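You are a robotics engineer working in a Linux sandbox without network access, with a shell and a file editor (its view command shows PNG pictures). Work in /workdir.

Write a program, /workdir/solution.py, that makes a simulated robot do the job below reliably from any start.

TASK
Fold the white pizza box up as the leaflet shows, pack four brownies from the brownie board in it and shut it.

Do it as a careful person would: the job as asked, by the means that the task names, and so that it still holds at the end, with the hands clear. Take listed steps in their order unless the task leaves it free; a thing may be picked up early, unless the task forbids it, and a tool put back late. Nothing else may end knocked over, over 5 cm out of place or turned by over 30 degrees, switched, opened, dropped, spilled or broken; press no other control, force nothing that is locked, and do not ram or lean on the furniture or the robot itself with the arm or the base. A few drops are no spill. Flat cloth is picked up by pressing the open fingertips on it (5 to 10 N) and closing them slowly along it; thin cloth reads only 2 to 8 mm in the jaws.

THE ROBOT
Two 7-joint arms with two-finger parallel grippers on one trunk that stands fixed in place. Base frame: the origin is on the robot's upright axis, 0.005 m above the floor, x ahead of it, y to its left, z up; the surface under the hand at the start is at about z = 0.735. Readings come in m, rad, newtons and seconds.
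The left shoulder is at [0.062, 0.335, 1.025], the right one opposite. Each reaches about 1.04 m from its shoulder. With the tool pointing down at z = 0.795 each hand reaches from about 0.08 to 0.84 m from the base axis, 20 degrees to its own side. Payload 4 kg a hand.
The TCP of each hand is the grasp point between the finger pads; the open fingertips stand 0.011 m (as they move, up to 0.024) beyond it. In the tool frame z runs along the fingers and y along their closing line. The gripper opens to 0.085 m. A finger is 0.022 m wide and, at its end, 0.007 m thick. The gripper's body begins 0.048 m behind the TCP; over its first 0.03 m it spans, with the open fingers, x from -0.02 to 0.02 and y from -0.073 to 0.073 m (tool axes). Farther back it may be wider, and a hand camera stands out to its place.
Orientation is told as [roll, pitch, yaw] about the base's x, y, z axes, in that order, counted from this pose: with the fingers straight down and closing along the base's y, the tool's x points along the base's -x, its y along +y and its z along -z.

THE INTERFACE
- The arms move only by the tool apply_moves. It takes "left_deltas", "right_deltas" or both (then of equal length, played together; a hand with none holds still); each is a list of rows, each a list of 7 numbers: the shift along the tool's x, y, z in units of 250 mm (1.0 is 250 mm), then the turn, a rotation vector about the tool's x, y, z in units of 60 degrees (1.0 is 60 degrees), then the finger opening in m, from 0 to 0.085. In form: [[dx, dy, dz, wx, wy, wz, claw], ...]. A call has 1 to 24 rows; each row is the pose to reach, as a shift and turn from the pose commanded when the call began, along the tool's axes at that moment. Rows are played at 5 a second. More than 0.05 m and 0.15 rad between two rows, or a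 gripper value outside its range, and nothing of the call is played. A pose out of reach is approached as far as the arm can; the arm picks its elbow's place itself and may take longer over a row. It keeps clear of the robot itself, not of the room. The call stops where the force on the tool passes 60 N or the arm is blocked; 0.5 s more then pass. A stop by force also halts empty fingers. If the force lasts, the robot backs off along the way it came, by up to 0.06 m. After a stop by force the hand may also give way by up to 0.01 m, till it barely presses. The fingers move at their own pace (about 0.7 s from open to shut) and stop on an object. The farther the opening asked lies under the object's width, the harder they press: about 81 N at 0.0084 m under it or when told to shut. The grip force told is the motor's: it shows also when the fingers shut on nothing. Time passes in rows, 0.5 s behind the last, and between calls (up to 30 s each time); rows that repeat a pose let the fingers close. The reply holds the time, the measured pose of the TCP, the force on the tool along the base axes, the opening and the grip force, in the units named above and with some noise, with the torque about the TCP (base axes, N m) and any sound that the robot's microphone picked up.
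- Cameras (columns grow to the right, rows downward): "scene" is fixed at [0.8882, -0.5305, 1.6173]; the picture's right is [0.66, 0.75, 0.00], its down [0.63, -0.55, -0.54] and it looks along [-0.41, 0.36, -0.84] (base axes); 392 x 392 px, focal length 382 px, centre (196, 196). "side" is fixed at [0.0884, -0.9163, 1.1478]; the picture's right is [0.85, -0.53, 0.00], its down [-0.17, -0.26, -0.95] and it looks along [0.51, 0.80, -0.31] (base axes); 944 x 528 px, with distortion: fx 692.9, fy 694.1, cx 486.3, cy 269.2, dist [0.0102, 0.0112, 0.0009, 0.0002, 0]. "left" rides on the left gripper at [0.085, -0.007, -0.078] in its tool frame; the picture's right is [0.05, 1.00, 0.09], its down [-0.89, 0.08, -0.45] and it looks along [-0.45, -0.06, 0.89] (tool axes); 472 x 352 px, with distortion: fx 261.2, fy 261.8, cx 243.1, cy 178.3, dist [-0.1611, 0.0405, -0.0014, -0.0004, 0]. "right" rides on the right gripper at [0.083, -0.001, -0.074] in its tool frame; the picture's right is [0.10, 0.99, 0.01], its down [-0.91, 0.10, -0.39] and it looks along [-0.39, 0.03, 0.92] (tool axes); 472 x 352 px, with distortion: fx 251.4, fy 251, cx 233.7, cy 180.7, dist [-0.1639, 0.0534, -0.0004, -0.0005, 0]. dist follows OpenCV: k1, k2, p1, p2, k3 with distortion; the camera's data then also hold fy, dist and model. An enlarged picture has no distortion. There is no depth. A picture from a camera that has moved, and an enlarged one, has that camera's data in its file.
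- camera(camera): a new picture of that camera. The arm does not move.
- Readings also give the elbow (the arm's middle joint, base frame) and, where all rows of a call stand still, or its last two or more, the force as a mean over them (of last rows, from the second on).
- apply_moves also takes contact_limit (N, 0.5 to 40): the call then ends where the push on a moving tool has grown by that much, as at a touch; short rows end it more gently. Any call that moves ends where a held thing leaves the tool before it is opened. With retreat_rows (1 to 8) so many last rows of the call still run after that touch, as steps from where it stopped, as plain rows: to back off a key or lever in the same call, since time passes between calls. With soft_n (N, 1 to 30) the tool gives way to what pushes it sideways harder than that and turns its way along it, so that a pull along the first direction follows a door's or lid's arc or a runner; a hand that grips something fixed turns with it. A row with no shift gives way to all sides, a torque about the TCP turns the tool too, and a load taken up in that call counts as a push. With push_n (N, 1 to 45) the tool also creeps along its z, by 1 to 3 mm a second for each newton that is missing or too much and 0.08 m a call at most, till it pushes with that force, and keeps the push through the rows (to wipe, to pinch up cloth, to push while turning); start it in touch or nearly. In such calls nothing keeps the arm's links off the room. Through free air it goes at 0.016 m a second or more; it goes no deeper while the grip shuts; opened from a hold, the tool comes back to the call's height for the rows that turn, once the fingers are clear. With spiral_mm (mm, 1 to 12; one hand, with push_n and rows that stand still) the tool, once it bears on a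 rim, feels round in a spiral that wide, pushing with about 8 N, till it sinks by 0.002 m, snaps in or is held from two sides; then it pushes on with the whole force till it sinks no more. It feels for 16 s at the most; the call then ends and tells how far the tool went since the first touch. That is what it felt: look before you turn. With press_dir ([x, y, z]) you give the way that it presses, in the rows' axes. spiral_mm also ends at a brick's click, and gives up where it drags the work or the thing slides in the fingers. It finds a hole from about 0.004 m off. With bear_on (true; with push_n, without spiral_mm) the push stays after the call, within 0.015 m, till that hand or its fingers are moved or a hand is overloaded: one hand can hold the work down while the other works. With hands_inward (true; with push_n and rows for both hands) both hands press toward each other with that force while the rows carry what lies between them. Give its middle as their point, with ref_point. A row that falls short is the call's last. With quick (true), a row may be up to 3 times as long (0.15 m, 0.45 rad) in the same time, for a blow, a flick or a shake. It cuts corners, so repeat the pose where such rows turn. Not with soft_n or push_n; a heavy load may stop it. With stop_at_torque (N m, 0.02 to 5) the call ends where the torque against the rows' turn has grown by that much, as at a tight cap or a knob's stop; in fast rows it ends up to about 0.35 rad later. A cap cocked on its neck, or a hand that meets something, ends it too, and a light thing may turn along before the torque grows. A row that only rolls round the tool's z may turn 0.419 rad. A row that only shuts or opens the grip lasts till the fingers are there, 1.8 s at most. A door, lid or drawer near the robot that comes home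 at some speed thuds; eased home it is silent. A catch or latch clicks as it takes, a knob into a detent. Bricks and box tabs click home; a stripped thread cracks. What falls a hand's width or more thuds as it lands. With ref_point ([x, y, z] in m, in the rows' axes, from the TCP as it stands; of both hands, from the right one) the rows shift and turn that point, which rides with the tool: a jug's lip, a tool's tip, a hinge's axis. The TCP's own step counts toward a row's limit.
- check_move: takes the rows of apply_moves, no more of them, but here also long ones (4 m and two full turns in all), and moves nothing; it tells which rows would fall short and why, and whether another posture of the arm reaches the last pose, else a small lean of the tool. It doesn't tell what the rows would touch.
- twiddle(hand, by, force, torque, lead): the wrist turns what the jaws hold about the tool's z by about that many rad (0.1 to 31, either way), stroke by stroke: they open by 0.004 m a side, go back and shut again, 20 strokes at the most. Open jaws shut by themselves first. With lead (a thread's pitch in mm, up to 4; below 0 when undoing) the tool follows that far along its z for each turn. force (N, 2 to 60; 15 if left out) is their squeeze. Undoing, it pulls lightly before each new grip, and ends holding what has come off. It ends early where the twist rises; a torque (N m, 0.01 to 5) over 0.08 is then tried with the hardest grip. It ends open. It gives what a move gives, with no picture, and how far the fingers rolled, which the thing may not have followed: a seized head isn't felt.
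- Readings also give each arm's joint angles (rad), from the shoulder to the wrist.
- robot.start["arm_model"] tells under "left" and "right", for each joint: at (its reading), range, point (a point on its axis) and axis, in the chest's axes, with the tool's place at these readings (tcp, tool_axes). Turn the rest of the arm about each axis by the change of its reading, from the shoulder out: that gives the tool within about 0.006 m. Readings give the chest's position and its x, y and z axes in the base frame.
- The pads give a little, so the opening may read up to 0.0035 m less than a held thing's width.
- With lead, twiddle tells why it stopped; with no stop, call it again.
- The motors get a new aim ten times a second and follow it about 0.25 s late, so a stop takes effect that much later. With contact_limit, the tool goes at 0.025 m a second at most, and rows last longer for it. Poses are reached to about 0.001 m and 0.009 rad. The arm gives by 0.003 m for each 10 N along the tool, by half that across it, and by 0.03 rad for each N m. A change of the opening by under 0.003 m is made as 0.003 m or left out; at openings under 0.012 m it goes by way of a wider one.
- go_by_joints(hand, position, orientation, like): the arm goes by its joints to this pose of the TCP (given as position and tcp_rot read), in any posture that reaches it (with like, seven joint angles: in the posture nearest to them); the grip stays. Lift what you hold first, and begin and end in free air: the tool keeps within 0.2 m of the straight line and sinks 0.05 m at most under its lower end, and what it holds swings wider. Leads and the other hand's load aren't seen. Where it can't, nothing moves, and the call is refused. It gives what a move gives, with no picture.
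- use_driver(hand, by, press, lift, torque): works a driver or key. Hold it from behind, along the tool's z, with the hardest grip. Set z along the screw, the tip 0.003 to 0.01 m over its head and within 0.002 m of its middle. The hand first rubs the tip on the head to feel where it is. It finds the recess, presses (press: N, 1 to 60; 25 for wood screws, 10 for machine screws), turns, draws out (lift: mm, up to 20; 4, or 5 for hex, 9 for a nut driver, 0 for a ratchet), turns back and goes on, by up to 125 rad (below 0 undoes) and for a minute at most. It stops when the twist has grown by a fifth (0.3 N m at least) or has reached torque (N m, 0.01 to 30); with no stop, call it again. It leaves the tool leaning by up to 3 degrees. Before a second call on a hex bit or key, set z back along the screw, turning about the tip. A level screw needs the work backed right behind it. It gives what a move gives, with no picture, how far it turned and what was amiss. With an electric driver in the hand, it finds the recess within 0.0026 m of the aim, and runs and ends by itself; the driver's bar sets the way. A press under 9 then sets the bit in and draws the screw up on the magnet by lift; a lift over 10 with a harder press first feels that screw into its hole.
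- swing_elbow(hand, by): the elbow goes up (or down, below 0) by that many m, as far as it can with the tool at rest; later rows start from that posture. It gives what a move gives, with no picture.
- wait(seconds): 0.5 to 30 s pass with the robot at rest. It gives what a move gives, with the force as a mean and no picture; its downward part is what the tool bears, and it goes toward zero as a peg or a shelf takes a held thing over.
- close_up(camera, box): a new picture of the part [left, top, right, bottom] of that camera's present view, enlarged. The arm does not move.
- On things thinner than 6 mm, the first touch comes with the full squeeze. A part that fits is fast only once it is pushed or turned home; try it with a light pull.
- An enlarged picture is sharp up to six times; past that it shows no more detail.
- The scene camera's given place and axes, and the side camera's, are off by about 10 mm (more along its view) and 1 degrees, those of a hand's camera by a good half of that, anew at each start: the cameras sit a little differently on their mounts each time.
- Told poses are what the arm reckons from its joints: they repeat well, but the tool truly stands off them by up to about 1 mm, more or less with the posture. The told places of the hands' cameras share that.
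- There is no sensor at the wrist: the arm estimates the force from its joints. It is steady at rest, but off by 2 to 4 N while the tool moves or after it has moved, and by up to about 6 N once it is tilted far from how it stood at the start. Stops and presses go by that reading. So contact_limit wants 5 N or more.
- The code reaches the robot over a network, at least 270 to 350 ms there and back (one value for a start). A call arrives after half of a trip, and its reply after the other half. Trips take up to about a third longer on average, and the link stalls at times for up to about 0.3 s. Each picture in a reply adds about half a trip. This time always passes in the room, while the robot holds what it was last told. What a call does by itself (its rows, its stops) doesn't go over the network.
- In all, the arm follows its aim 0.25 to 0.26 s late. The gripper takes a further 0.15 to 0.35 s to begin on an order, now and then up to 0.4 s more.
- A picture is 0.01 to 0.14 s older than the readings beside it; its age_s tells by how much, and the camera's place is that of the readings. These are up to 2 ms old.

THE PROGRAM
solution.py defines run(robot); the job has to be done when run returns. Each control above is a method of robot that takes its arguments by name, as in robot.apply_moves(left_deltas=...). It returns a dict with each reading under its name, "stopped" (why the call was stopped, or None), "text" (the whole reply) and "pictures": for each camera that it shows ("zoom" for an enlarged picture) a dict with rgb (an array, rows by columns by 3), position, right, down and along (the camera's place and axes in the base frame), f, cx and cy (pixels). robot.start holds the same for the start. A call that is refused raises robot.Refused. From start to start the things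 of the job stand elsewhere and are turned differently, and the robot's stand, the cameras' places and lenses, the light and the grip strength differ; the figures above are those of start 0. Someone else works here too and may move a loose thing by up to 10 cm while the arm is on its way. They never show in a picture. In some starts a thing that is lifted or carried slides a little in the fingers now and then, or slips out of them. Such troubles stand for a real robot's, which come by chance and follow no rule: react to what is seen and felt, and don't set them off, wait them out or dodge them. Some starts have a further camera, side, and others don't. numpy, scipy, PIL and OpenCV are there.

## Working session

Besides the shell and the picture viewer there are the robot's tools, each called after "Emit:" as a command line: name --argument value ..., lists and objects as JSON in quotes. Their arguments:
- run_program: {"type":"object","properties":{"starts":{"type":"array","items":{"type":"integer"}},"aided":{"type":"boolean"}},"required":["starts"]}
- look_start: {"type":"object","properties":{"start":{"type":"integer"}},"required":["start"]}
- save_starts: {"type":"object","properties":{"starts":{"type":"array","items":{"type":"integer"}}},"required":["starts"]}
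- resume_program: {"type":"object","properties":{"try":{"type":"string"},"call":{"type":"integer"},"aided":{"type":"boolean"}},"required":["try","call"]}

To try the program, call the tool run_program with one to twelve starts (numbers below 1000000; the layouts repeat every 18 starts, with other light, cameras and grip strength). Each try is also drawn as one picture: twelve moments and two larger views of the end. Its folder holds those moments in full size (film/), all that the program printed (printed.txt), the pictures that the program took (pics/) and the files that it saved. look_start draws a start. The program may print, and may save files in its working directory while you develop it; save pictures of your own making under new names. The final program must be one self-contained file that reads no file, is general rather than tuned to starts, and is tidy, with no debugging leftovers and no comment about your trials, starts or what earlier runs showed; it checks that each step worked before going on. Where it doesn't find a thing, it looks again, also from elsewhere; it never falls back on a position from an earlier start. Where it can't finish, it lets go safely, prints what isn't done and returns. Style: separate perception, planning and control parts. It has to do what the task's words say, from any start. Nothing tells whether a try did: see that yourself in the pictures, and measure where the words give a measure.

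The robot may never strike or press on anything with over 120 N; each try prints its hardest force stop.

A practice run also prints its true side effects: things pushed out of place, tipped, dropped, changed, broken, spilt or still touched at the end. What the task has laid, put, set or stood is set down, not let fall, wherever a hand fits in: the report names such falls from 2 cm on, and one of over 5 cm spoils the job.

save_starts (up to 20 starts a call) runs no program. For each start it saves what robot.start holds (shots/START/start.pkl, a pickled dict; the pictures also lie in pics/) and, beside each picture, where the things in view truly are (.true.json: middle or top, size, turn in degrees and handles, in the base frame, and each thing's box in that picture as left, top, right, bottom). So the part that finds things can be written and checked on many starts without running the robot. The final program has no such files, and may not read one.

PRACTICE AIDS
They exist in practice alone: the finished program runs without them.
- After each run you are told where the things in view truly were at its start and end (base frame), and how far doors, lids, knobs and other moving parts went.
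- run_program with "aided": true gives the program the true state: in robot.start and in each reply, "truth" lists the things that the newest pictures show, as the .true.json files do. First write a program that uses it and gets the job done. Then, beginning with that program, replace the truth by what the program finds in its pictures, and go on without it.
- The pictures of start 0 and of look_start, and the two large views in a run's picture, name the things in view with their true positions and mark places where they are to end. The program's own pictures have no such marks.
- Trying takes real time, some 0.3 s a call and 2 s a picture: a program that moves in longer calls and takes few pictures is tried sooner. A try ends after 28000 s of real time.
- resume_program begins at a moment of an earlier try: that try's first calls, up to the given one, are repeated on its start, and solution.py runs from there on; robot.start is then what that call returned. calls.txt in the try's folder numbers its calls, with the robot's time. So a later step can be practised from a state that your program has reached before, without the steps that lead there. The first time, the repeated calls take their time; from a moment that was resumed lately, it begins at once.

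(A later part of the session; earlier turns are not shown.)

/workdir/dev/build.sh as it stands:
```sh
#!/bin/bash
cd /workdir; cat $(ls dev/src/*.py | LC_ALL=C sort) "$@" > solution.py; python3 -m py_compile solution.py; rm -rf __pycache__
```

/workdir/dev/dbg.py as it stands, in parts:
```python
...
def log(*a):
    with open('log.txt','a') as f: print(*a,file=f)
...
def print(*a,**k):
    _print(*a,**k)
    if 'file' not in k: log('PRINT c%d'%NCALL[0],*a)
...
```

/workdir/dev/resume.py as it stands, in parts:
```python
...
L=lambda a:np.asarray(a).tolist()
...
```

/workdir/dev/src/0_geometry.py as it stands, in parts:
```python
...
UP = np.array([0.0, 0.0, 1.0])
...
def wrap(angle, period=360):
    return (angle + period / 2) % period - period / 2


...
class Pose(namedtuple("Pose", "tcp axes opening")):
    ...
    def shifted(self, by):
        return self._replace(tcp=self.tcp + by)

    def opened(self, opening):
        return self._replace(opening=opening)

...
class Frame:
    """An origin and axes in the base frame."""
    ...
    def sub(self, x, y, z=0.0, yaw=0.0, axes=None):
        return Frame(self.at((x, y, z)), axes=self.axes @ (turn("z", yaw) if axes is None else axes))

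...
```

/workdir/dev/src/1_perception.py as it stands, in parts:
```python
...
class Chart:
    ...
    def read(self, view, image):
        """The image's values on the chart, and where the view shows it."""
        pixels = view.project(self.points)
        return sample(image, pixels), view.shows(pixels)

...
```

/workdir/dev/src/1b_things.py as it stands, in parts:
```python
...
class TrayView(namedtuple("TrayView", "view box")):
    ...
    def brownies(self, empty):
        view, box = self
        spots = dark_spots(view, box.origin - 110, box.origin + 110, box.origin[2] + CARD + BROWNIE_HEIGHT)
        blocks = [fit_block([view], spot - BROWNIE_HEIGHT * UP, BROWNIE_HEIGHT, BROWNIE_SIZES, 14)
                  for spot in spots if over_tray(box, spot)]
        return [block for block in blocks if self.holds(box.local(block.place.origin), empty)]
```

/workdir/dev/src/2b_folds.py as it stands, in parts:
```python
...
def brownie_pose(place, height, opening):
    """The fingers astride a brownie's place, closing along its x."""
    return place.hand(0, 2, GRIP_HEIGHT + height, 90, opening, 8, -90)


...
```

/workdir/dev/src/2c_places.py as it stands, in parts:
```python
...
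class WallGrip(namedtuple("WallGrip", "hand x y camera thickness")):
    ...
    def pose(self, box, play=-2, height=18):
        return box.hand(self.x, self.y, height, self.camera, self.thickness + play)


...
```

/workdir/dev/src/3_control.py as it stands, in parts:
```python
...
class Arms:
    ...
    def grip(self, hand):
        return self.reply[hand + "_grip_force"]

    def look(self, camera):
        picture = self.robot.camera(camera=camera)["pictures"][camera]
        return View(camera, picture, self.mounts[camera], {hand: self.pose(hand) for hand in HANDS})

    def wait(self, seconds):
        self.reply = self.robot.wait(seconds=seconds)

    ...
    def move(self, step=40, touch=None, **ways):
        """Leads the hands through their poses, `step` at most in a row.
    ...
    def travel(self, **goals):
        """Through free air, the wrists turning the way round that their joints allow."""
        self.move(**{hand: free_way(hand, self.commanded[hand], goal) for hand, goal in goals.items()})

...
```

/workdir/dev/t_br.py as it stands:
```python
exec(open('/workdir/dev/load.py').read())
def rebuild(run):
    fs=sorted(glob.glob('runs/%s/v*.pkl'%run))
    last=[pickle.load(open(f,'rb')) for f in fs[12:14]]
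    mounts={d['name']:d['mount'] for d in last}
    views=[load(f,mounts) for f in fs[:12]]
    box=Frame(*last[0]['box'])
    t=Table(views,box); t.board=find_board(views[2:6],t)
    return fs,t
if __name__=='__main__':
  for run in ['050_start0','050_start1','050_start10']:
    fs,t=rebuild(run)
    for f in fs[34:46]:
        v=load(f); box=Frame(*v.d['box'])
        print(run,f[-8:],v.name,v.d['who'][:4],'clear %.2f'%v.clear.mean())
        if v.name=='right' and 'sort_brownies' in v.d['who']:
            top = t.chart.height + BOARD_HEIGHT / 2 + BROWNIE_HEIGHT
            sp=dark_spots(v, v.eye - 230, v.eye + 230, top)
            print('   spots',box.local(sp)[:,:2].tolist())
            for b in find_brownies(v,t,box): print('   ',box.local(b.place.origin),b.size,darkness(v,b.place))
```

Emit:
resume_program --try "059_start1" --call 309 --aided true

```text
start 1: the program ran to its end; ended at 2023 s after 660 calls; force stops 0; side effects: brownie broken; brownie broken; brownie broken; brownie broken; picture: runs/074_start1/film.png
truly, at the start (base frame, m): white pizza box middle [0.596, 0.148, 0.742], turned -106.0 degrees; brownie middle [0.547, -0.199, 0.765], turned -112.0 degrees; white pizza box inside top [0.598, 0.147, 0.743], turned -106.0 degrees; brownie middle [0.508, -0.282, 0.765], turned -115.0 degrees; brownie middle [0.492, -0.153, 0.765], turned 117.0 degrees; brownie middle [0.406, -0.209, 0.765], turned 57.0 degrees; brownie board middle [0.494, -0.2, 0.746], turned -39.0 degrees; white pizza box front wall middle [0.501, 0.174, 0.742], turned to -0.0 degrees (shut 90.0, open 0.0); white pizza box wall top middle [0.477, 0.181, 0.742], turned to -0.0 degrees (shut 90.0, open 0.0); white pizza box inner wall middle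 [0.454, 0.188, 0.742], turned to 0.0 degrees (shut 90.0, open 0.0); white pizza box left front ear middle [0.529, 0.279, 0.742], turned to -0.0 degrees (shut 90.0, open 0.0); white pizza box right front ear middle [0.47, 0.071, 0.742], turned to -0.0 degrees (shut 90.0, open 0.0); white pizza box left side middle [0.625, 0.252, 0.742], turned to 0.0 degrees (shut 90.0, open 0.0); white pizza box right side middle [0.567, 0.044, 0.742], turned to 0.0 degrees (shut 90.0, open 0.0); white pizza box back wall middle [0.691, 0.121, 0.742], turned to -0.0 degrees (shut 90.0, open 0.0); white pizza box left back ear middle [0.719, 0.225, 0.742], turned to 0.0 degrees (shut 90.0, open 0.0)
truly, at the end (base frame, m): white pizza box middle [0.475, 0.182, 0.742], turned -19.0 degrees; brownie middle [0.539, -0.19, 0.765], turned -111.0 degrees; white pizza box inside top [0.476, 0.183, 0.743], turned -19.0 degrees; brownie middle [0.501, -0.278, 0.765], turned -114.0 degrees; brownie middle [0.483, -0.153, 0.765], turned 120.0 degrees; brownie middle [0.406, -0.208, 0.765], turned 57.0 degrees; brownie board middle [0.485, -0.198, 0.746], turned -38.0 degrees; white pizza box lid flap middle [0.522, 0.319, 0.917], turned to 48.6 degrees (shut 90.0, open 0.0); white pizza box left lid wing middle [0.435, 0.321, 0.841], turned to 85.7 degrees (shut 90.0, open 0.0); white pizza box lid middle [0.519, 0.308, 0.834], turned to 40.8 degrees (shut 90.0, open 0.0); white pizza box right lid wing middle [0.594, 0.267, 0.841], turned to 81.2 degrees (shut 90.0, open 0.0); white pizza box left back ear middle [0.439, 0.271, 0.764], turned to 92.1 degrees (shut 90.0, open 0.0); white pizza box back wall middle [0.506, 0.272, 0.754], turned to 32.5 degrees (shut 90.0, open 0.0); white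 pizza box right back ear middle [0.558, 0.229, 0.764], turned to 95.1 degrees (shut 90.0, open 0.0); white pizza box wall top middle [0.451, 0.112, 0.785], turned to 81.3 degrees (shut 90.0, open 0.0); white pizza box front wall middle [0.45, 0.109, 0.764], turned to 89.4 degrees (shut 90.0, open 0.0)
truly, parts that move: white pizza box front wall turns from 90 (shut) to 0 (open) degrees: -0 at the start, -0 to 89.4 on the way, 89.4 at the end; white pizza box wall top turns from 90 (shut) to 0 (open) degrees: -0 at the start, -0 to 81.3 on the way, 81.3 at the end; white pizza box inner wall turns from 90 (shut) to 0 (open) degrees: 0 at the start, 0 to 0 on the way, 0 at the end; white pizza box left front ear turns from 90 (shut) to 0 (open) degrees: -0 at the start, -0 to -0 on the way, -0 at the end; white pizza box right front ear turns from 90 (shut) to 0 (open) degrees: -0 at the start, -0 to -0 on the way, -0 at the end; white pizza box left side turns from 90 (shut) to 0 (open) degrees: 0 at the start, 0 to 88.6 on the way, 88.6 at the end; white pizza box right side turns from 90 (shut) to 0 (open) degrees: 0 at the start, 0 to 88.6 on the way, 88.6 at the end; white pizza box back wall turns from 90 (shut) to 0 (open) degrees: -0 at the start, -0 to 32.5 on the way, 32.5 at the end
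45.0 31.8
45.0 27.1
45.0 24.8
45.0 26.8
d3 !......+.......+..!. [-1.  -0.3  0.3] F0.9
d6 ...!.........!!.+... [-1.1 -0.5  0.3] F1.6
d6m .................... [-1.2 -0.8 -0.1] F1.8
dith !.................!. [-0.9 -0.3  0.8] F1.8
dithm .!.....!.....!..!... [-1.1 -0.4  0.1] F1.9
r.5 !.!!.!!........!.!.! [-1.1 -0.5  0.6] F1.5
r.5m !.++!!.!!.!!!..!.... [-1.3 -0.7  1.2] F1.6
r3m ....!......!...+!... [-0.9 -0.3  0.3] F1.5
Pm ........!........... [-1.  -0.6  0.1] F1.4
r1.6m .++....!!.+!....+... [-1.  -0.3  0.7] F2.2
```

```bash
cd /workdir && cat > /tmp/code <<'E'
A.move(right=[A.pose('right').shifted(160*UP).opened(85)])
A.look('right')
B=[t for t in brownies() if t['centre'][1]<0]
res={n:[] for n in (1,2,3,4,5,7,10)}; L=A.commanded['left']; air=[]; flip=[0]
def wig(n):
    o=[]
    for i in range(n): flip[0]=4-flip[0]; o.append(L.shifted(flip[0]*UP))
    return o
p=A.commanded['right']
for n in (1,2,3):
    o=[]
    for k in range(14):
        A.move(right=[p.opened(53)]*3); A.move(right=[p.opened(38.5)]*n,left=wig(n)); o.append('%.0f/%.0f'%(38.5-A.pose('right').opening,A.grip('right'))); A.wait(.5)
    print('air',n,*o)
for t in B:
    size=size0=t['size'][0]*1000
    place=Frame([*np.array(t['centre'][:2])*1000,t['foot_top_z'][0]*1000],wrap(t['yaw'],90))
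    A.travel(right=brownie_pose(place, 60, size + 15)); A.move(12,right=[brownie_pose(place,0,size+15)])
    for k in range(5):
      for n in res:
        A.move(right=[brownie_pose(place,0,size+8)]*3); c=NCALL[0]
        A.move(right=[brownie_pose(place,0,size-6.5)]*n,left=wig(n)); a=size-6.5-A.pose('right').opening; g=A.grip('right')
        A.move(right=[brownie_pose(place,0,size-6.5)]*8); b=size-A.pose('right').opening; f=A.grip('right')
        res[n].append('%.0f/%.0f'%(a,g)+'!'*(NCALL[0]-c-2)+'+'*int(b>6.7))
        size=min(size0,size-0.5*(b-f/0.33))
    A.move(right=[brownie_pose(place,0,size0+12)]*2); A.move(right=[brownie_pose(place, 60, size0 + 15)])
for n,r in res.items(): print(n,*r)
E
python3 dev/resume.py 059_1 61 "$(cat /tmp/code)"
```

```text
([476.2448180749808, 183.63437682324926, 740.065081523386], -19.143157479215336)
```

Emit:
resume_program --try "059_start1" --call 309 --aided true

```text
start 1: the program ran to its end; ended at 1759 s after 592 calls; force stops 0; side effects: brownie broken; brownie broken; brownie broken; brownie broken; picture: runs/075_start1/film.png
truly, at the start (base frame, m): white pizza box middle [0.596, 0.148, 0.742], turned -106.0 degrees; brownie middle [0.547, -0.199, 0.765], turned -112.0 degrees; white pizza box inside top [0.598, 0.147, 0.743], turned -106.0 degrees; brownie middle [0.508, -0.282, 0.765], turned -115.0 degrees; brownie middle [0.492, -0.153, 0.765], turned 117.0 degrees; brownie middle [0.406, -0.209, 0.765], turned 57.0 degrees; brownie board middle [0.494, -0.2, 0.746], turned -39.0 degrees; white pizza box front wall middle [0.501, 0.174, 0.742], turned to -0.0 degrees (shut 90.0, open 0.0); white pizza box wall top middle [0.477, 0.181, 0.742], turned to -0.0 degrees (shut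 90.0, open 0.0); white pizza box inner wall middle [0.454, 0.188, 0.742], turned to 0.0 degrees (shut 90.0, open 0.0); white pizza box left front ear middle [0.529, 0.279, 0.742], turned to -0.0 degrees (shut 90.0, open 0.0); white pizza box right front ear middle [0.47, 0.071, 0.742], turned to -0.0 degrees (shut 90.0, open 0.0); white pizza box left side middle [0.625, 0.252, 0.742], turned to 0.0 degrees (shut 90.0, open 0.0); white pizza box right side middle [0.567, 0.044, 0.742], turned to 0.0 degrees (shut 90.0, open 0.0); white pizza box back wall middle [0.691, 0.121, 0.742], turned to -0.0 degrees (shut 90.0, open 0.0); white pizza box left back ear middle [0.719, 0.225, 0.742], turned to 0.0 degrees (shut 90.0, open 0.0)
truly, at the end (base frame, m): white pizza box middle [0.475, 0.182, 0.742], turned -19.0 degrees; brownie middle [0.547, -0.193, 0.765], turned -109.0 degrees; white pizza box inside top [0.476, 0.183, 0.743], turned -19.0 degrees; brownie middle [0.508, -0.282, 0.765], turned -112.0 degrees; brownie middle [0.486, -0.158, 0.765], turned 119.0 degrees; brownie middle [0.404, -0.213, 0.765], turned 57.0 degrees; brownie board middle [0.496, -0.205, 0.746], turned -37.0 degrees; white pizza box lid flap middle [0.522, 0.319, 0.917], turned to 48.6 degrees (shut 90.0, open 0.0); white pizza box left lid wing middle [0.435, 0.321, 0.841], turned to 85.7 degrees (shut 90.0, open 0.0); white pizza box lid middle [0.519, 0.308, 0.834], turned to 40.8 degrees (shut 90.0, open 0.0); white pizza box right lid wing middle [0.594, 0.267, 0.841], turned to 81.2 degrees (shut 90.0, open 0.0); white pizza box left back ear middle [0.439, 0.271, 0.764], turned to 92.1 degrees (shut 90.0, open 0.0); white pizza box back wall middle [0.506, 0.272, 0.754],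 turned to 32.5 degrees (shut 90.0, open 0.0); white pizza box right back ear middle [0.558, 0.229, 0.764], turned to 95.1 degrees (shut 90.0, open 0.0); white pizza box wall top middle [0.451, 0.112, 0.785], turned to 81.3 degrees (shut 90.0, open 0.0); white pizza box front wall middle [0.45, 0.109, 0.764], turned to 89.4 degrees (shut 90.0, open 0.0)
truly, parts that move: white pizza box front wall turns from 90 (shut) to 0 (open) degrees: -0 at the start, -0 to 89.4 on the way, 89.4 at the end; white pizza box wall top turns from 90 (shut) to 0 (open) degrees: -0 at the start, -0 to 81.3 on the way, 81.3 at the end; white pizza box inner wall turns from 90 (shut) to 0 (open) degrees: 0 at the start, 0 to 0 on the way, 0 at the end; white pizza box left front ear turns from 90 (shut) to 0 (open) degrees: -0 at the start, -0 to -0 on the way, -0 at the end; white pizza box right front ear turns from 90 (shut) to 0 (open) degrees: -0 at the start, -0 to -0 on the way, -0 at the end; white pizza box left side turns from 90 (shut) to 0 (open) degrees: 0 at the start, 0 to 88.6 on the way, 88.6 at the end; white pizza box right side turns from 90 (shut) to 0 (open) degrees: 0 at the start, 0 to 88.6 on the way, 88.6 at the end; white pizza box back wall turns from 90 (shut) to 0 (open) degrees: -0 at the start, -0 to 32.5 on the way, 32.5 at the end
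air 1 0/0 0/0 0/0 0/0 0/0 0/0 0/0 0/0 0/0 0/0 0/0 0/0 0/0 0/0
air 2 0/0 0/0 0/0 0/0 0/0 0/0 0/0 0/0 0/0 0/0 0/0 0/0 0/0 0/0
air 3 0/0 0/0 0/0 0/0 0/0 0/0 0/0 0/0 0/0 0/0 0/0 0/0 0/0 0/0
1 -1/2 -1/2! -1/2! -0/3 -1/2 -1/2 -1/3 -2/3!! -1/2 -1/3 -0/1 -1/2 -1/1 -1/2 -1/2 -1/2 -1/1 -0/2 -1/2 -1/3
2 0/2+ -0/1 -0/3 -1/3 -1/2 -1/2 1/6! -1/2 -1/10 -2/4 -1/5 -1/2 4/15! -1/2 -1/3 -1/3 -2/5 -1/1 7/9! 1/5!
3 -1/2 -1/2 -1/1 -0/2 0/3+ -0/3 -1/2 -1/3 -1/3 0/16! 0/8! -1/2 -0/8! -1/2 -1/3 -1/2 -1/2 -1/2! -0/1 5/14!
4 -1/2 -1/2 -0/2 -1/1 -1/2 -1/2 -1/2 -0/1 -1/3 -0/2 -0/1 -1/1! -0/2! -1/3 -1/2 -1/1 0/2 -1/3 -0/2 0/2!
5 -0/2 -1/2 -1/1 -1/1 -1/2 0/1! -1/2! -1/2 0/2 -1/2 -1/1 -1/1 -1/2 -0/3 -1/2! -1/2 -1/1! -1/2 -0/2 0/2+
7 -0/2 -1/1! -0/2 -1/2 -1/2 -1/2 -0/1! -1/2 -1/2 -1/2 -0/2 -0/0! -1/3 -0/2 0/3!+ -1/2 -0/1 -1/2! -1/2 -1/2
10 -1/2 -1/2 -1/1 -0/2 -1/2 -1/2 -1/2 -1/2 -1/2 -1/2!! -1/2 -0/1 -1/3 -0/2 -1/2! -1/2 -1/1 -1/2 -1/2 -1/2
```

```bash
cd /workdir && python3 - <<'E'
import re
L=[l.split() for l in open('runs/075_start1/calls.txt')]
L=[(int(l[0]),float(l[1])) for l in L if l[0].isdigit()]
print(L[0],L[-1]); t=dict(L); o=309 if L[-1][0]>600 else 0
d=lambda c:round(t[c+o]-t[c+o-1],1)
for n in range(3): print('air',n+1,[d(4+3*k+42*n) for k in range(14)])
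base=2+126
ev={int(m[0]):int(m[1]) for m in re.findall(r'! c(\d+) stopped in row (\d+)',open('runs/075_start1/log.txt').read())}
c=base; out={}
for b in range(4):
    c+=2
    for k in range(5):
        for n in (1,2,3,4,5,7,10):
            c+=1
            while c in ev: c+=1
            c+=1; s=str(d(c))
            while c in ev: s+='!a%d'%ev[c]; c+=1
            c+=1
            while c in ev: s+='!b%d'%ev[c]; c+=1
            out.setdefault(n,[]).append(s)
    c+=2
print(c)
for n,v in out.items(): print(n,*v)
E
```

```text
(1, 8.6) (901, 1758.5)
air 1 [1.6, 1.6, 1.6, 1.5, 1.5, 1.5, 1.5, 1.5, 1.6, 1.6, 1.5, 1.5, 1.5, 1.6]
air 2 [1.8, 1.2, 1.2, 1.2, 1.2, 1.7, 1.2, 1.7, 1.7, 1.8, 1.8, 1.2, 1.7, 1.2]
air 3 [1.4, 1.4, 1.5, 1.4, 1.4, 1.4, 1.5, 1.5, 1.5, 1.4, 1.4, 1.4, 1.5, 1.5]
592
1 1.5 1.6!b4 1.6!b3 1.5 1.5 1.5 1.5 1.6!b4!b5 1.6 1.5 1.5 1.5 1.5 1.6 1.5 1.6 1.5 1.5 1.5 1.5
2 1.8 1.8 1.7 1.3 1.3 1.2 1.8!b1 1.2 1.8 1.3 1.7 1.7 1.7!b1 1.8 1.2 1.2 1.3 1.8 1.9!b1 1.8!b1
3 1.4 1.5 1.5 1.5 1.4 1.4 1.5 1.4 1.4 2.3!b1 1.5!b2 1.4 1.4!b2 1.5 1.4 2.5 1.4 1.5!b4 1.5 2.0!b1
4 1.6 1.6 1.6 1.7 1.6 2.2 1.6 1.7 1.6 1.6 1.7 2.4!a4 2.1!a4 1.6 1.7 1.7 1.6 1.6 1.7 2.3!a4
5 1.8 1.8 2.4 1.8 1.9 2.8!a5 2.4!b4 1.9 1.8 2.6 1.8 2.4 1.9 1.8 2.4!a5 1.9 3.0!a5 1.8 1.9 1.8
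7 2.2 2.4!a7 2.2 2.7 2.3 2.2 2.9!a7 2.2 2.3 2.7 2.3 2.7!b1 2.2 2.2 3.2!a7 2.3 2.2 2.7!a7 2.2 2.2
10 2.8 2.9 2.8 2.8 2.9 2.9 2.8 2.8 2.9 2.6!a10!a1 2.8 2.9 2.8 2.9 2.3!a9 2.8 2.8 2.8 2.8 2.9
```

```bash
cd /workdir && cat > /tmp/code <<'E'
A.move(right=[A.pose('right').shifted(160*UP).opened(85)])
A.look('right')
B=[t for t in brownies() if t['centre'][1]<0]
for t,qs in zip(B,PATS):
    size=size0=t['size'][0]*1000
    place=Frame([*np.array(t['centre'][:2])*1000,t['foot_top_z'][0]*1000],wrap(t['yaw'],90))
    A.travel(right=brownie_pose(place, 60, size + 15)); A.move(12,right=[brownie_pose(place,0,size+15)])
    o=[]; ts=[]
    for k in range(REP):
        A.move(right=[brownie_pose(place,0,size+8)]*4); c=NCALL[0]; t0=A.reply['time']
        A.move(right=[brownie_pose(place,0,size-q) for q in qs]); a=size-A.pose('right').opening; g=A.grip('right'); ts.append(A.reply['time']-t0)
        A.move(right=[brownie_pose(place,0,size-qs[-1])]*9); b=size-A.pose('right').opening; f=A.grip('right')
        o.append('%.1f/%.1f'%(b,f)+('(%.0f/%.0f)'%(a,g) if abs(a-b)>.9 or g>f+1.5 else '')+'!'*(NCALL[0]-c-2))
        if sum('!' in x for x in o)>1: break
    print(qs,'t%.1f'%np.median(ts),*o)
    A.move(right=[brownie_pose(place,0,size0+12)]*2); A.move(right=[brownie_pose(place, 60, size0 + 15)])
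E
python3 dev/resume.py 059_1 61 "REP=20; PATS=[[6,6,13],[13],[10]*4+[8.8],[10.5]*4+[7.2]]
$(cat /tmp/code)"
```

```text
([476.2448180749808, 183.63437682324926, 740.065081523386], -19.143157479215336)
```

Emit:
resume_program --try "059_start1" --call 309 --aided true

```text
start 1: the program ran to its end; ended at 1016 s after 169 calls; force stops 0; side effects: brownie broken; brownie broken; brownie broken; brownie broken; picture: runs/076_start1/film.png
truly, at the start (base frame, m): white pizza box middle [0.596, 0.148, 0.742], turned -106.0 degrees; brownie middle [0.547, -0.199, 0.765], turned -112.0 degrees; white pizza box inside top [0.598, 0.147, 0.743], turned -106.0 degrees; brownie middle [0.508, -0.282, 0.765], turned -115.0 degrees; brownie middle [0.492, -0.153, 0.765], turned 117.0 degrees; brownie middle [0.406, -0.209, 0.765], turned 57.0 degrees; brownie board middle [0.494, -0.2, 0.746], turned -39.0 degrees; white pizza box front wall middle [0.501, 0.174, 0.742], turned to -0.0 degrees (shut 90.0, open 0.0); white pizza box wall top middle [0.477, 0.181, 0.742], turned to -0.0 degrees (shut 90.0, open 0.0); white pizza box inner wall middle [0.454, 0.188, 0.742], turned to 0.0 degrees (shut 90.0, open 0.0); white pizza box left front ear middle [0.529, 0.279, 0.742], turned to -0.0 degrees (shut 90.0, open 0.0); white pizza box right front ear middle [0.47, 0.071, 0.742], turned to -0.0 degrees (shut 90.0, open 0.0); white pizza box left side middle [0.625, 0.252, 0.742], turned to 0.0 degrees (shut 90.0, open 0.0); white pizza box right side middle [0.567, 0.044, 0.742], turned to 0.0 degrees (shut 90.0, open 0.0); white pizza box back wall middle [0.691, 0.121, 0.742], turned to -0.0 degrees (shut 90.0, open 0.0); white pizza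 box left back ear middle [0.719, 0.225, 0.742], turned to 0.0 degrees (shut 90.0, open 0.0)
truly, at the end (base frame, m): white pizza box middle [0.475, 0.182, 0.742], turned -19.0 degrees; brownie middle [0.553, -0.198, 0.765], turned -111.0 degrees; white pizza box inside top [0.476, 0.183, 0.743], turned -19.0 degrees; brownie middle [0.511, -0.278, 0.765], turned -116.0 degrees; brownie middle [0.494, -0.157, 0.765], turned 117.0 degrees; brownie middle [0.409, -0.205, 0.765], turned 57.0 degrees; brownie board middle [0.501, -0.202, 0.746], turned -38.0 degrees; white pizza box lid flap middle [0.522, 0.319, 0.917], turned to 48.6 degrees (shut 90.0, open 0.0); white pizza box left lid wing middle [0.435, 0.321, 0.841], turned to 85.7 degrees (shut 90.0, open 0.0); white pizza box lid middle [0.519, 0.308, 0.834], turned to 40.8 degrees (shut 90.0, open 0.0); white pizza box right lid wing middle [0.594, 0.267, 0.841], turned to 81.2 degrees (shut 90.0, open 0.0); white pizza box left back ear middle [0.439, 0.271, 0.764], turned to 92.1 degrees (shut 90.0, open 0.0); white pizza box back wall middle [0.506, 0.272, 0.754], turned to 32.5 degrees (shut 90.0, open 0.0); white pizza box right back ear middle [0.558, 0.229, 0.764], turned to 95.1 degrees (shut 90.0, open 0.0); white pizza box wall top middle [0.451, 0.112, 0.785], turned to 81.3 degrees (shut 90.0, open 0.0); white pizza box front wall middle [0.45, 0.109, 0.764], turned to 89.4 degrees (shut 90.0, open 0.0)
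truly, parts that move: white pizza box front wall turns from 90 (shut) to 0 (open) degrees: -0 at the start, -0 to 89.4 on the way, 89.4 at the end; white pizza box wall top turns from 90 (shut) to 0 (open) degrees: -0 at the start, -0 to 81.3 on the way, 81.3 at the end; white pizza box inner wall turns from 90 (shut) to 0 (open) degrees: 0 at the start, 0 to 0 on the way, 0 at the end; white pizza box left front ear turns from 90 (shut) to 0 (open) degrees: -0 at the start, -0 to -0 on the way, -0 at the end; white pizza box right front ear turns from 90 (shut) to 0 (open) degrees: -0 at the start, -0 to -0 on the way, -0 at the end; white pizza box left side turns from 90 (shut) to 0 (open) degrees: 0 at the start, 0 to 88.6 on the way, 88.6 at the end; white pizza box right side turns from 90 (shut) to 0 (open) degrees: 0 at the start, 0 to 88.6 on the way, 88.6 at the end; white pizza box back wall turns from 90 (shut) to 0 (open) degrees: -0 at the start, -0 to 32.5 on the way, 32.5 at the end
[6, 6, 13] t1.7 11.9/4.4 11.5/4.0 11.5/4.2 11.5/4.4 11.9/5.5 11.5/4.0 11.2/3.8 13.0/1.1(12/4)! 12.6/1.0 12.2/1.1 12.6/1.1 12.6/0.5(18/0)!
[13] t1.5 11.9/4.6 11.2/4.8 11.5/5.4 11.2/4.1 11.5/4.5 11.9/3.8 11.9/3.9 11.5/3.4 13.0/1.2(12/3)! 12.6/1.2 12.2/1.2(14/7)!
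[10, 10, 10, 10, 8.8] t1.9 8.3/3.5 8.6/1.1! 8.3/1.6(7/0) 9.7/1.3 9.4/0.9 8.3/1.1(10/1) 9.4/1.0 9.7/1.3 9.4/0.9 8.6/1.2 10.1/1.5(8/0) 9.7/0.9 9.4/1.2 10.1/0.9 9.7/0.9 9.4/1.0 10.1/0.8 9.7/1.7 9.4/0.6 8.6/1.4(8/0)
[10.5, 10.5, 10.5, 10.5, 7.2] t2.4 6.1/0.8 6.5/1.3! 6.1/1.1 6.1/0.5 6.5/0.6!
```

```bash
cd /workdir && cat > /tmp/code <<'E'
A.move(right=[A.pose('right').shifted(160*UP).opened(85)])
A.look('right')
B=[t for t in brownies() if t['centre'][1]<0]
def near(p):
    A.look('right'); t=min(brownies(),key=lambda t:np.linalg.norm(np.array(t['centre'])*1000-p.origin)); return t
for t,qs in zip(B,PATS):
    size=t['size'][0]*1000
    place=Frame([*np.array(t['centre'][:2])*1000,t['foot_top_z'][0]*1000],wrap(t['yaw'],90)); z0=t['centre'][2]*1000
    A.travel(right=brownie_pose(place, 60, size + 15)); A.move(12,right=[brownie_pose(place,0,size+15)])
    o=[]
    for k in range(REP):
        A.move(right=[brownie_pose(place,0,size+8)]*4); c=NCALL[0]
        A.move(right=[brownie_pose(place,0,size-q) for q in qs]); a=size-A.pose('right').opening; g=A.grip('right')
        w=size-qs[-1]
        A.move(right=[brownie_pose(place,0,w)]*9); b=size-A.pose('right').opening; f=A.grip('right')
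        o.append('%.1f/%.1f'%(b,f)+('(%.0f/%.0f)'%(a,g) if abs(a-b)>.9 or g>f+1.5 else '')+'!'*(NCALL[0]-c-2))
        if k%8==0:
            A.move(10,right=[brownie_pose(place,18,w)]+[brownie_pose(place.sub(0,y,yaw=y),18,w) for y in (20,-20,20,-20,20,0)]*2)
            t=near(place); o.append('[%.0f t%d]'%(t['centre'][2]*1000-z0-18,t['tilt'])); A.move(5,right=[brownie_pose(place,0,w)])
    print(qs,*o)
    A.move(right=[brownie_pose(place,0,size+12)]*2); A.move(right=[brownie_pose(place, 60, size + 15)])
E
python3 dev/resume.py 059_1 61 "REP=20; PATS=[[1.2],[2.2],[3.2],[1.2]*5+[2.9]]
$(cat /tmp/code)"
```

```text
([476.2448180749808, 183.63437682324926, 740.065081523386], -19.143157479215336)
```

Emit:
resume_program --try "059_start1" --call 309 --aided true

```text
start 1: the program ran to its end; ended at 1388 s after 322 calls; force stops 0; side effects: none; picture: runs/077_start1/film.png
truly, at the start (base frame, m): white pizza box middle [0.596, 0.148, 0.742], turned -106.0 degrees; brownie middle [0.547, -0.199, 0.765], turned -112.0 degrees; white pizza box inside top [0.598, 0.147, 0.743], turned -106.0 degrees; brownie middle [0.508, -0.282, 0.765], turned -115.0 degrees; brownie middle [0.492, -0.153, 0.765], turned 117.0 degrees; brownie middle [0.406, -0.209, 0.765], turned 57.0 degrees; brownie board middle [0.494, -0.2, 0.746], turned -39.0 degrees; white pizza box front wall middle [0.501, 0.174, 0.742], turned to -0.0 degrees (shut 90.0, open 0.0); white pizza box wall top middle [0.477, 0.181, 0.742], turned to -0.0 degrees (shut 90.0, open 0.0); white pizza box inner wall middle [0.454, 0.188, 0.742], turned to 0.0 degrees (shut 90.0, open 0.0); white pizza box left front ear middle [0.529, 0.279, 0.742], turned to -0.0 degrees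 (shut 90.0, open 0.0); white pizza box right front ear middle [0.47, 0.071, 0.742], turned to -0.0 degrees (shut 90.0, open 0.0); white pizza box left side middle [0.625, 0.252, 0.742], turned to 0.0 degrees (shut 90.0, open 0.0); white pizza box right side middle [0.567, 0.044, 0.742], turned to 0.0 degrees (shut 90.0, open 0.0); white pizza box back wall middle [0.691, 0.121, 0.742], turned to -0.0 degrees (shut 90.0, open 0.0); white pizza box left back ear middle [0.719, 0.225, 0.742], turned to 0.0 degrees (shut 90.0, open 0.0)
truly, at the end (base frame, m): white pizza box middle [0.475, 0.182, 0.742], turned -19.0 degrees; brownie middle [0.548, -0.196, 0.765], turned -112.0 degrees; white pizza box inside top [0.476, 0.183, 0.743], turned -19.0 degrees; brownie middle [0.509, -0.281, 0.765], turned -115.0 degrees; brownie middle [0.492, -0.154, 0.765], turned 117.0 degrees; brownie middle [0.407, -0.208, 0.765], turned 57.0 degrees; brownie board middle [0.494, -0.2, 0.746], turned -39.0 degrees; white pizza box lid flap middle [0.522, 0.319, 0.917], turned to 48.6 degrees (shut 90.0, open 0.0); white pizza box left lid wing middle [0.435, 0.321, 0.841], turned to 85.7 degrees (shut 90.0, open 0.0); white pizza box lid middle [0.519, 0.308, 0.834], turned to 40.8 degrees (shut 90.0, open 0.0); white pizza box right lid wing middle [0.594, 0.267, 0.841], turned to 81.2 degrees (shut 90.0, open 0.0); white pizza box left back ear middle [0.439, 0.271, 0.764], turned to 92.1 degrees (shut 90.0, open 0.0); white pizza box back wall middle [0.506, 0.272, 0.754], turned to 32.5 degrees (shut 90.0, open 0.0); white pizza box right back ear middle [0.558, 0.229, 0.764], turned to 95.1 degrees (shut 90.0, open 0.0); white pizza box wall top middle [0.451, 0.112, 0.785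], turned to 81.3 degrees (shut 90.0, open 0.0); white pizza box front wall middle [0.45, 0.109, 0.764], turned to 89.4 degrees (shut 90.0, open 0.0)
truly, parts that move: white pizza box front wall turns from 90 (shut) to 0 (open) degrees: -0 at the start, -0 to 89.4 on the way, 89.4 at the end; white pizza box wall top turns from 90 (shut) to 0 (open) degrees: -0 at the start, -0 to 81.3 on the way, 81.3 at the end; white pizza box inner wall turns from 90 (shut) to 0 (open) degrees: 0 at the start, 0 to 0 on the way, 0 at the end; white pizza box left front ear turns from 90 (shut) to 0 (open) degrees: -0 at the start, -0 to -0 on the way, -0 at the end; white pizza box right front ear turns from 90 (shut) to 0 (open) degrees: -0 at the start, -0 to -0 on the way, -0 at the end; white pizza box left side turns from 90 (shut) to 0 (open) degrees: 0 at the start, 0 to 88.6 on the way, 88.6 at the end; white pizza box right side turns from 90 (shut) to 0 (open) degrees: 0 at the start, 0 to 88.6 on the way, 88.6 at the end; white pizza box back wall turns from 90 (shut) to 0 (open) degrees: -0 at the start, -0 to 32.5 on the way, 32.5 at the end
[1.2] 0.7/0.7 [0 t0] 1.1/0.5 0.7/0.6 0.7/0.6 1.1/0.6 1.1/0.7 0.7/1.0 0.7/0.4 1.1/1.1 [-5 t0] 1.1/0.5 0.7/1.3 0.7/0.1 1.1/0.9 1.1/0.5 0.7/0.8 0.7/0.3 1.1/0.7 [-1 t0] 0.7/1.0 0.7/0.1 1.1/1.3
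[2.2] 1.8/0.6 [-2 t0] 3.2/0.9(3/3) 1.8/0.9 1.8/0.3 3.2/1.2 1.8/1.4 1.8/0.2 1.4/1.5(10/6)! 1.8/0.7 [-1 t0] 1.8/0.8 1.4/1.2 1.8/1.2 1.4/1.1 1.4/1.2 1.8/1.1 1.4/0.3 1.4/1.0 [-2 t0] 2.2/0.6 1.8/0.1 1.1/0.9
[3.2] 2.5/1.3 [-2 t0] 2.5/0.9 4.7/1.0 2.9/1.5 2.5/1.3 3.2/1.2 4.0/1.3 3.2/1.3 4.0/1.1 [-1 t0] 2.5/0.9 4.0/1.4 2.5/0.6 4.0/1.5! 2.9/1.3(9/12)! 2.5/1.0 4.7/1.2 4.7/1.6 [-1 t0] 2.2/1.0 3.2/1.0 2.5/1.0
[1.2, 1.2, 1.2, 1.2, 1.2, 2.9] 2.9/1.6 [-1 t0] 3.2/0.7 2.5/1.1(2/3) 2.9/1.5 3.2/0.8 2.9/0.2 2.9/1.6 3.2/1.1 4.0/1.4 [0 t0] 3.2/0.9 3.2/1.2 3.2/1.4 2.9/1.1 3.2/1.1 3.2/0.8 2.5/0.5! 3.2/1.0 [-2 t0] 1.4/0.1 1.4/0.0 1.4/0.1
```

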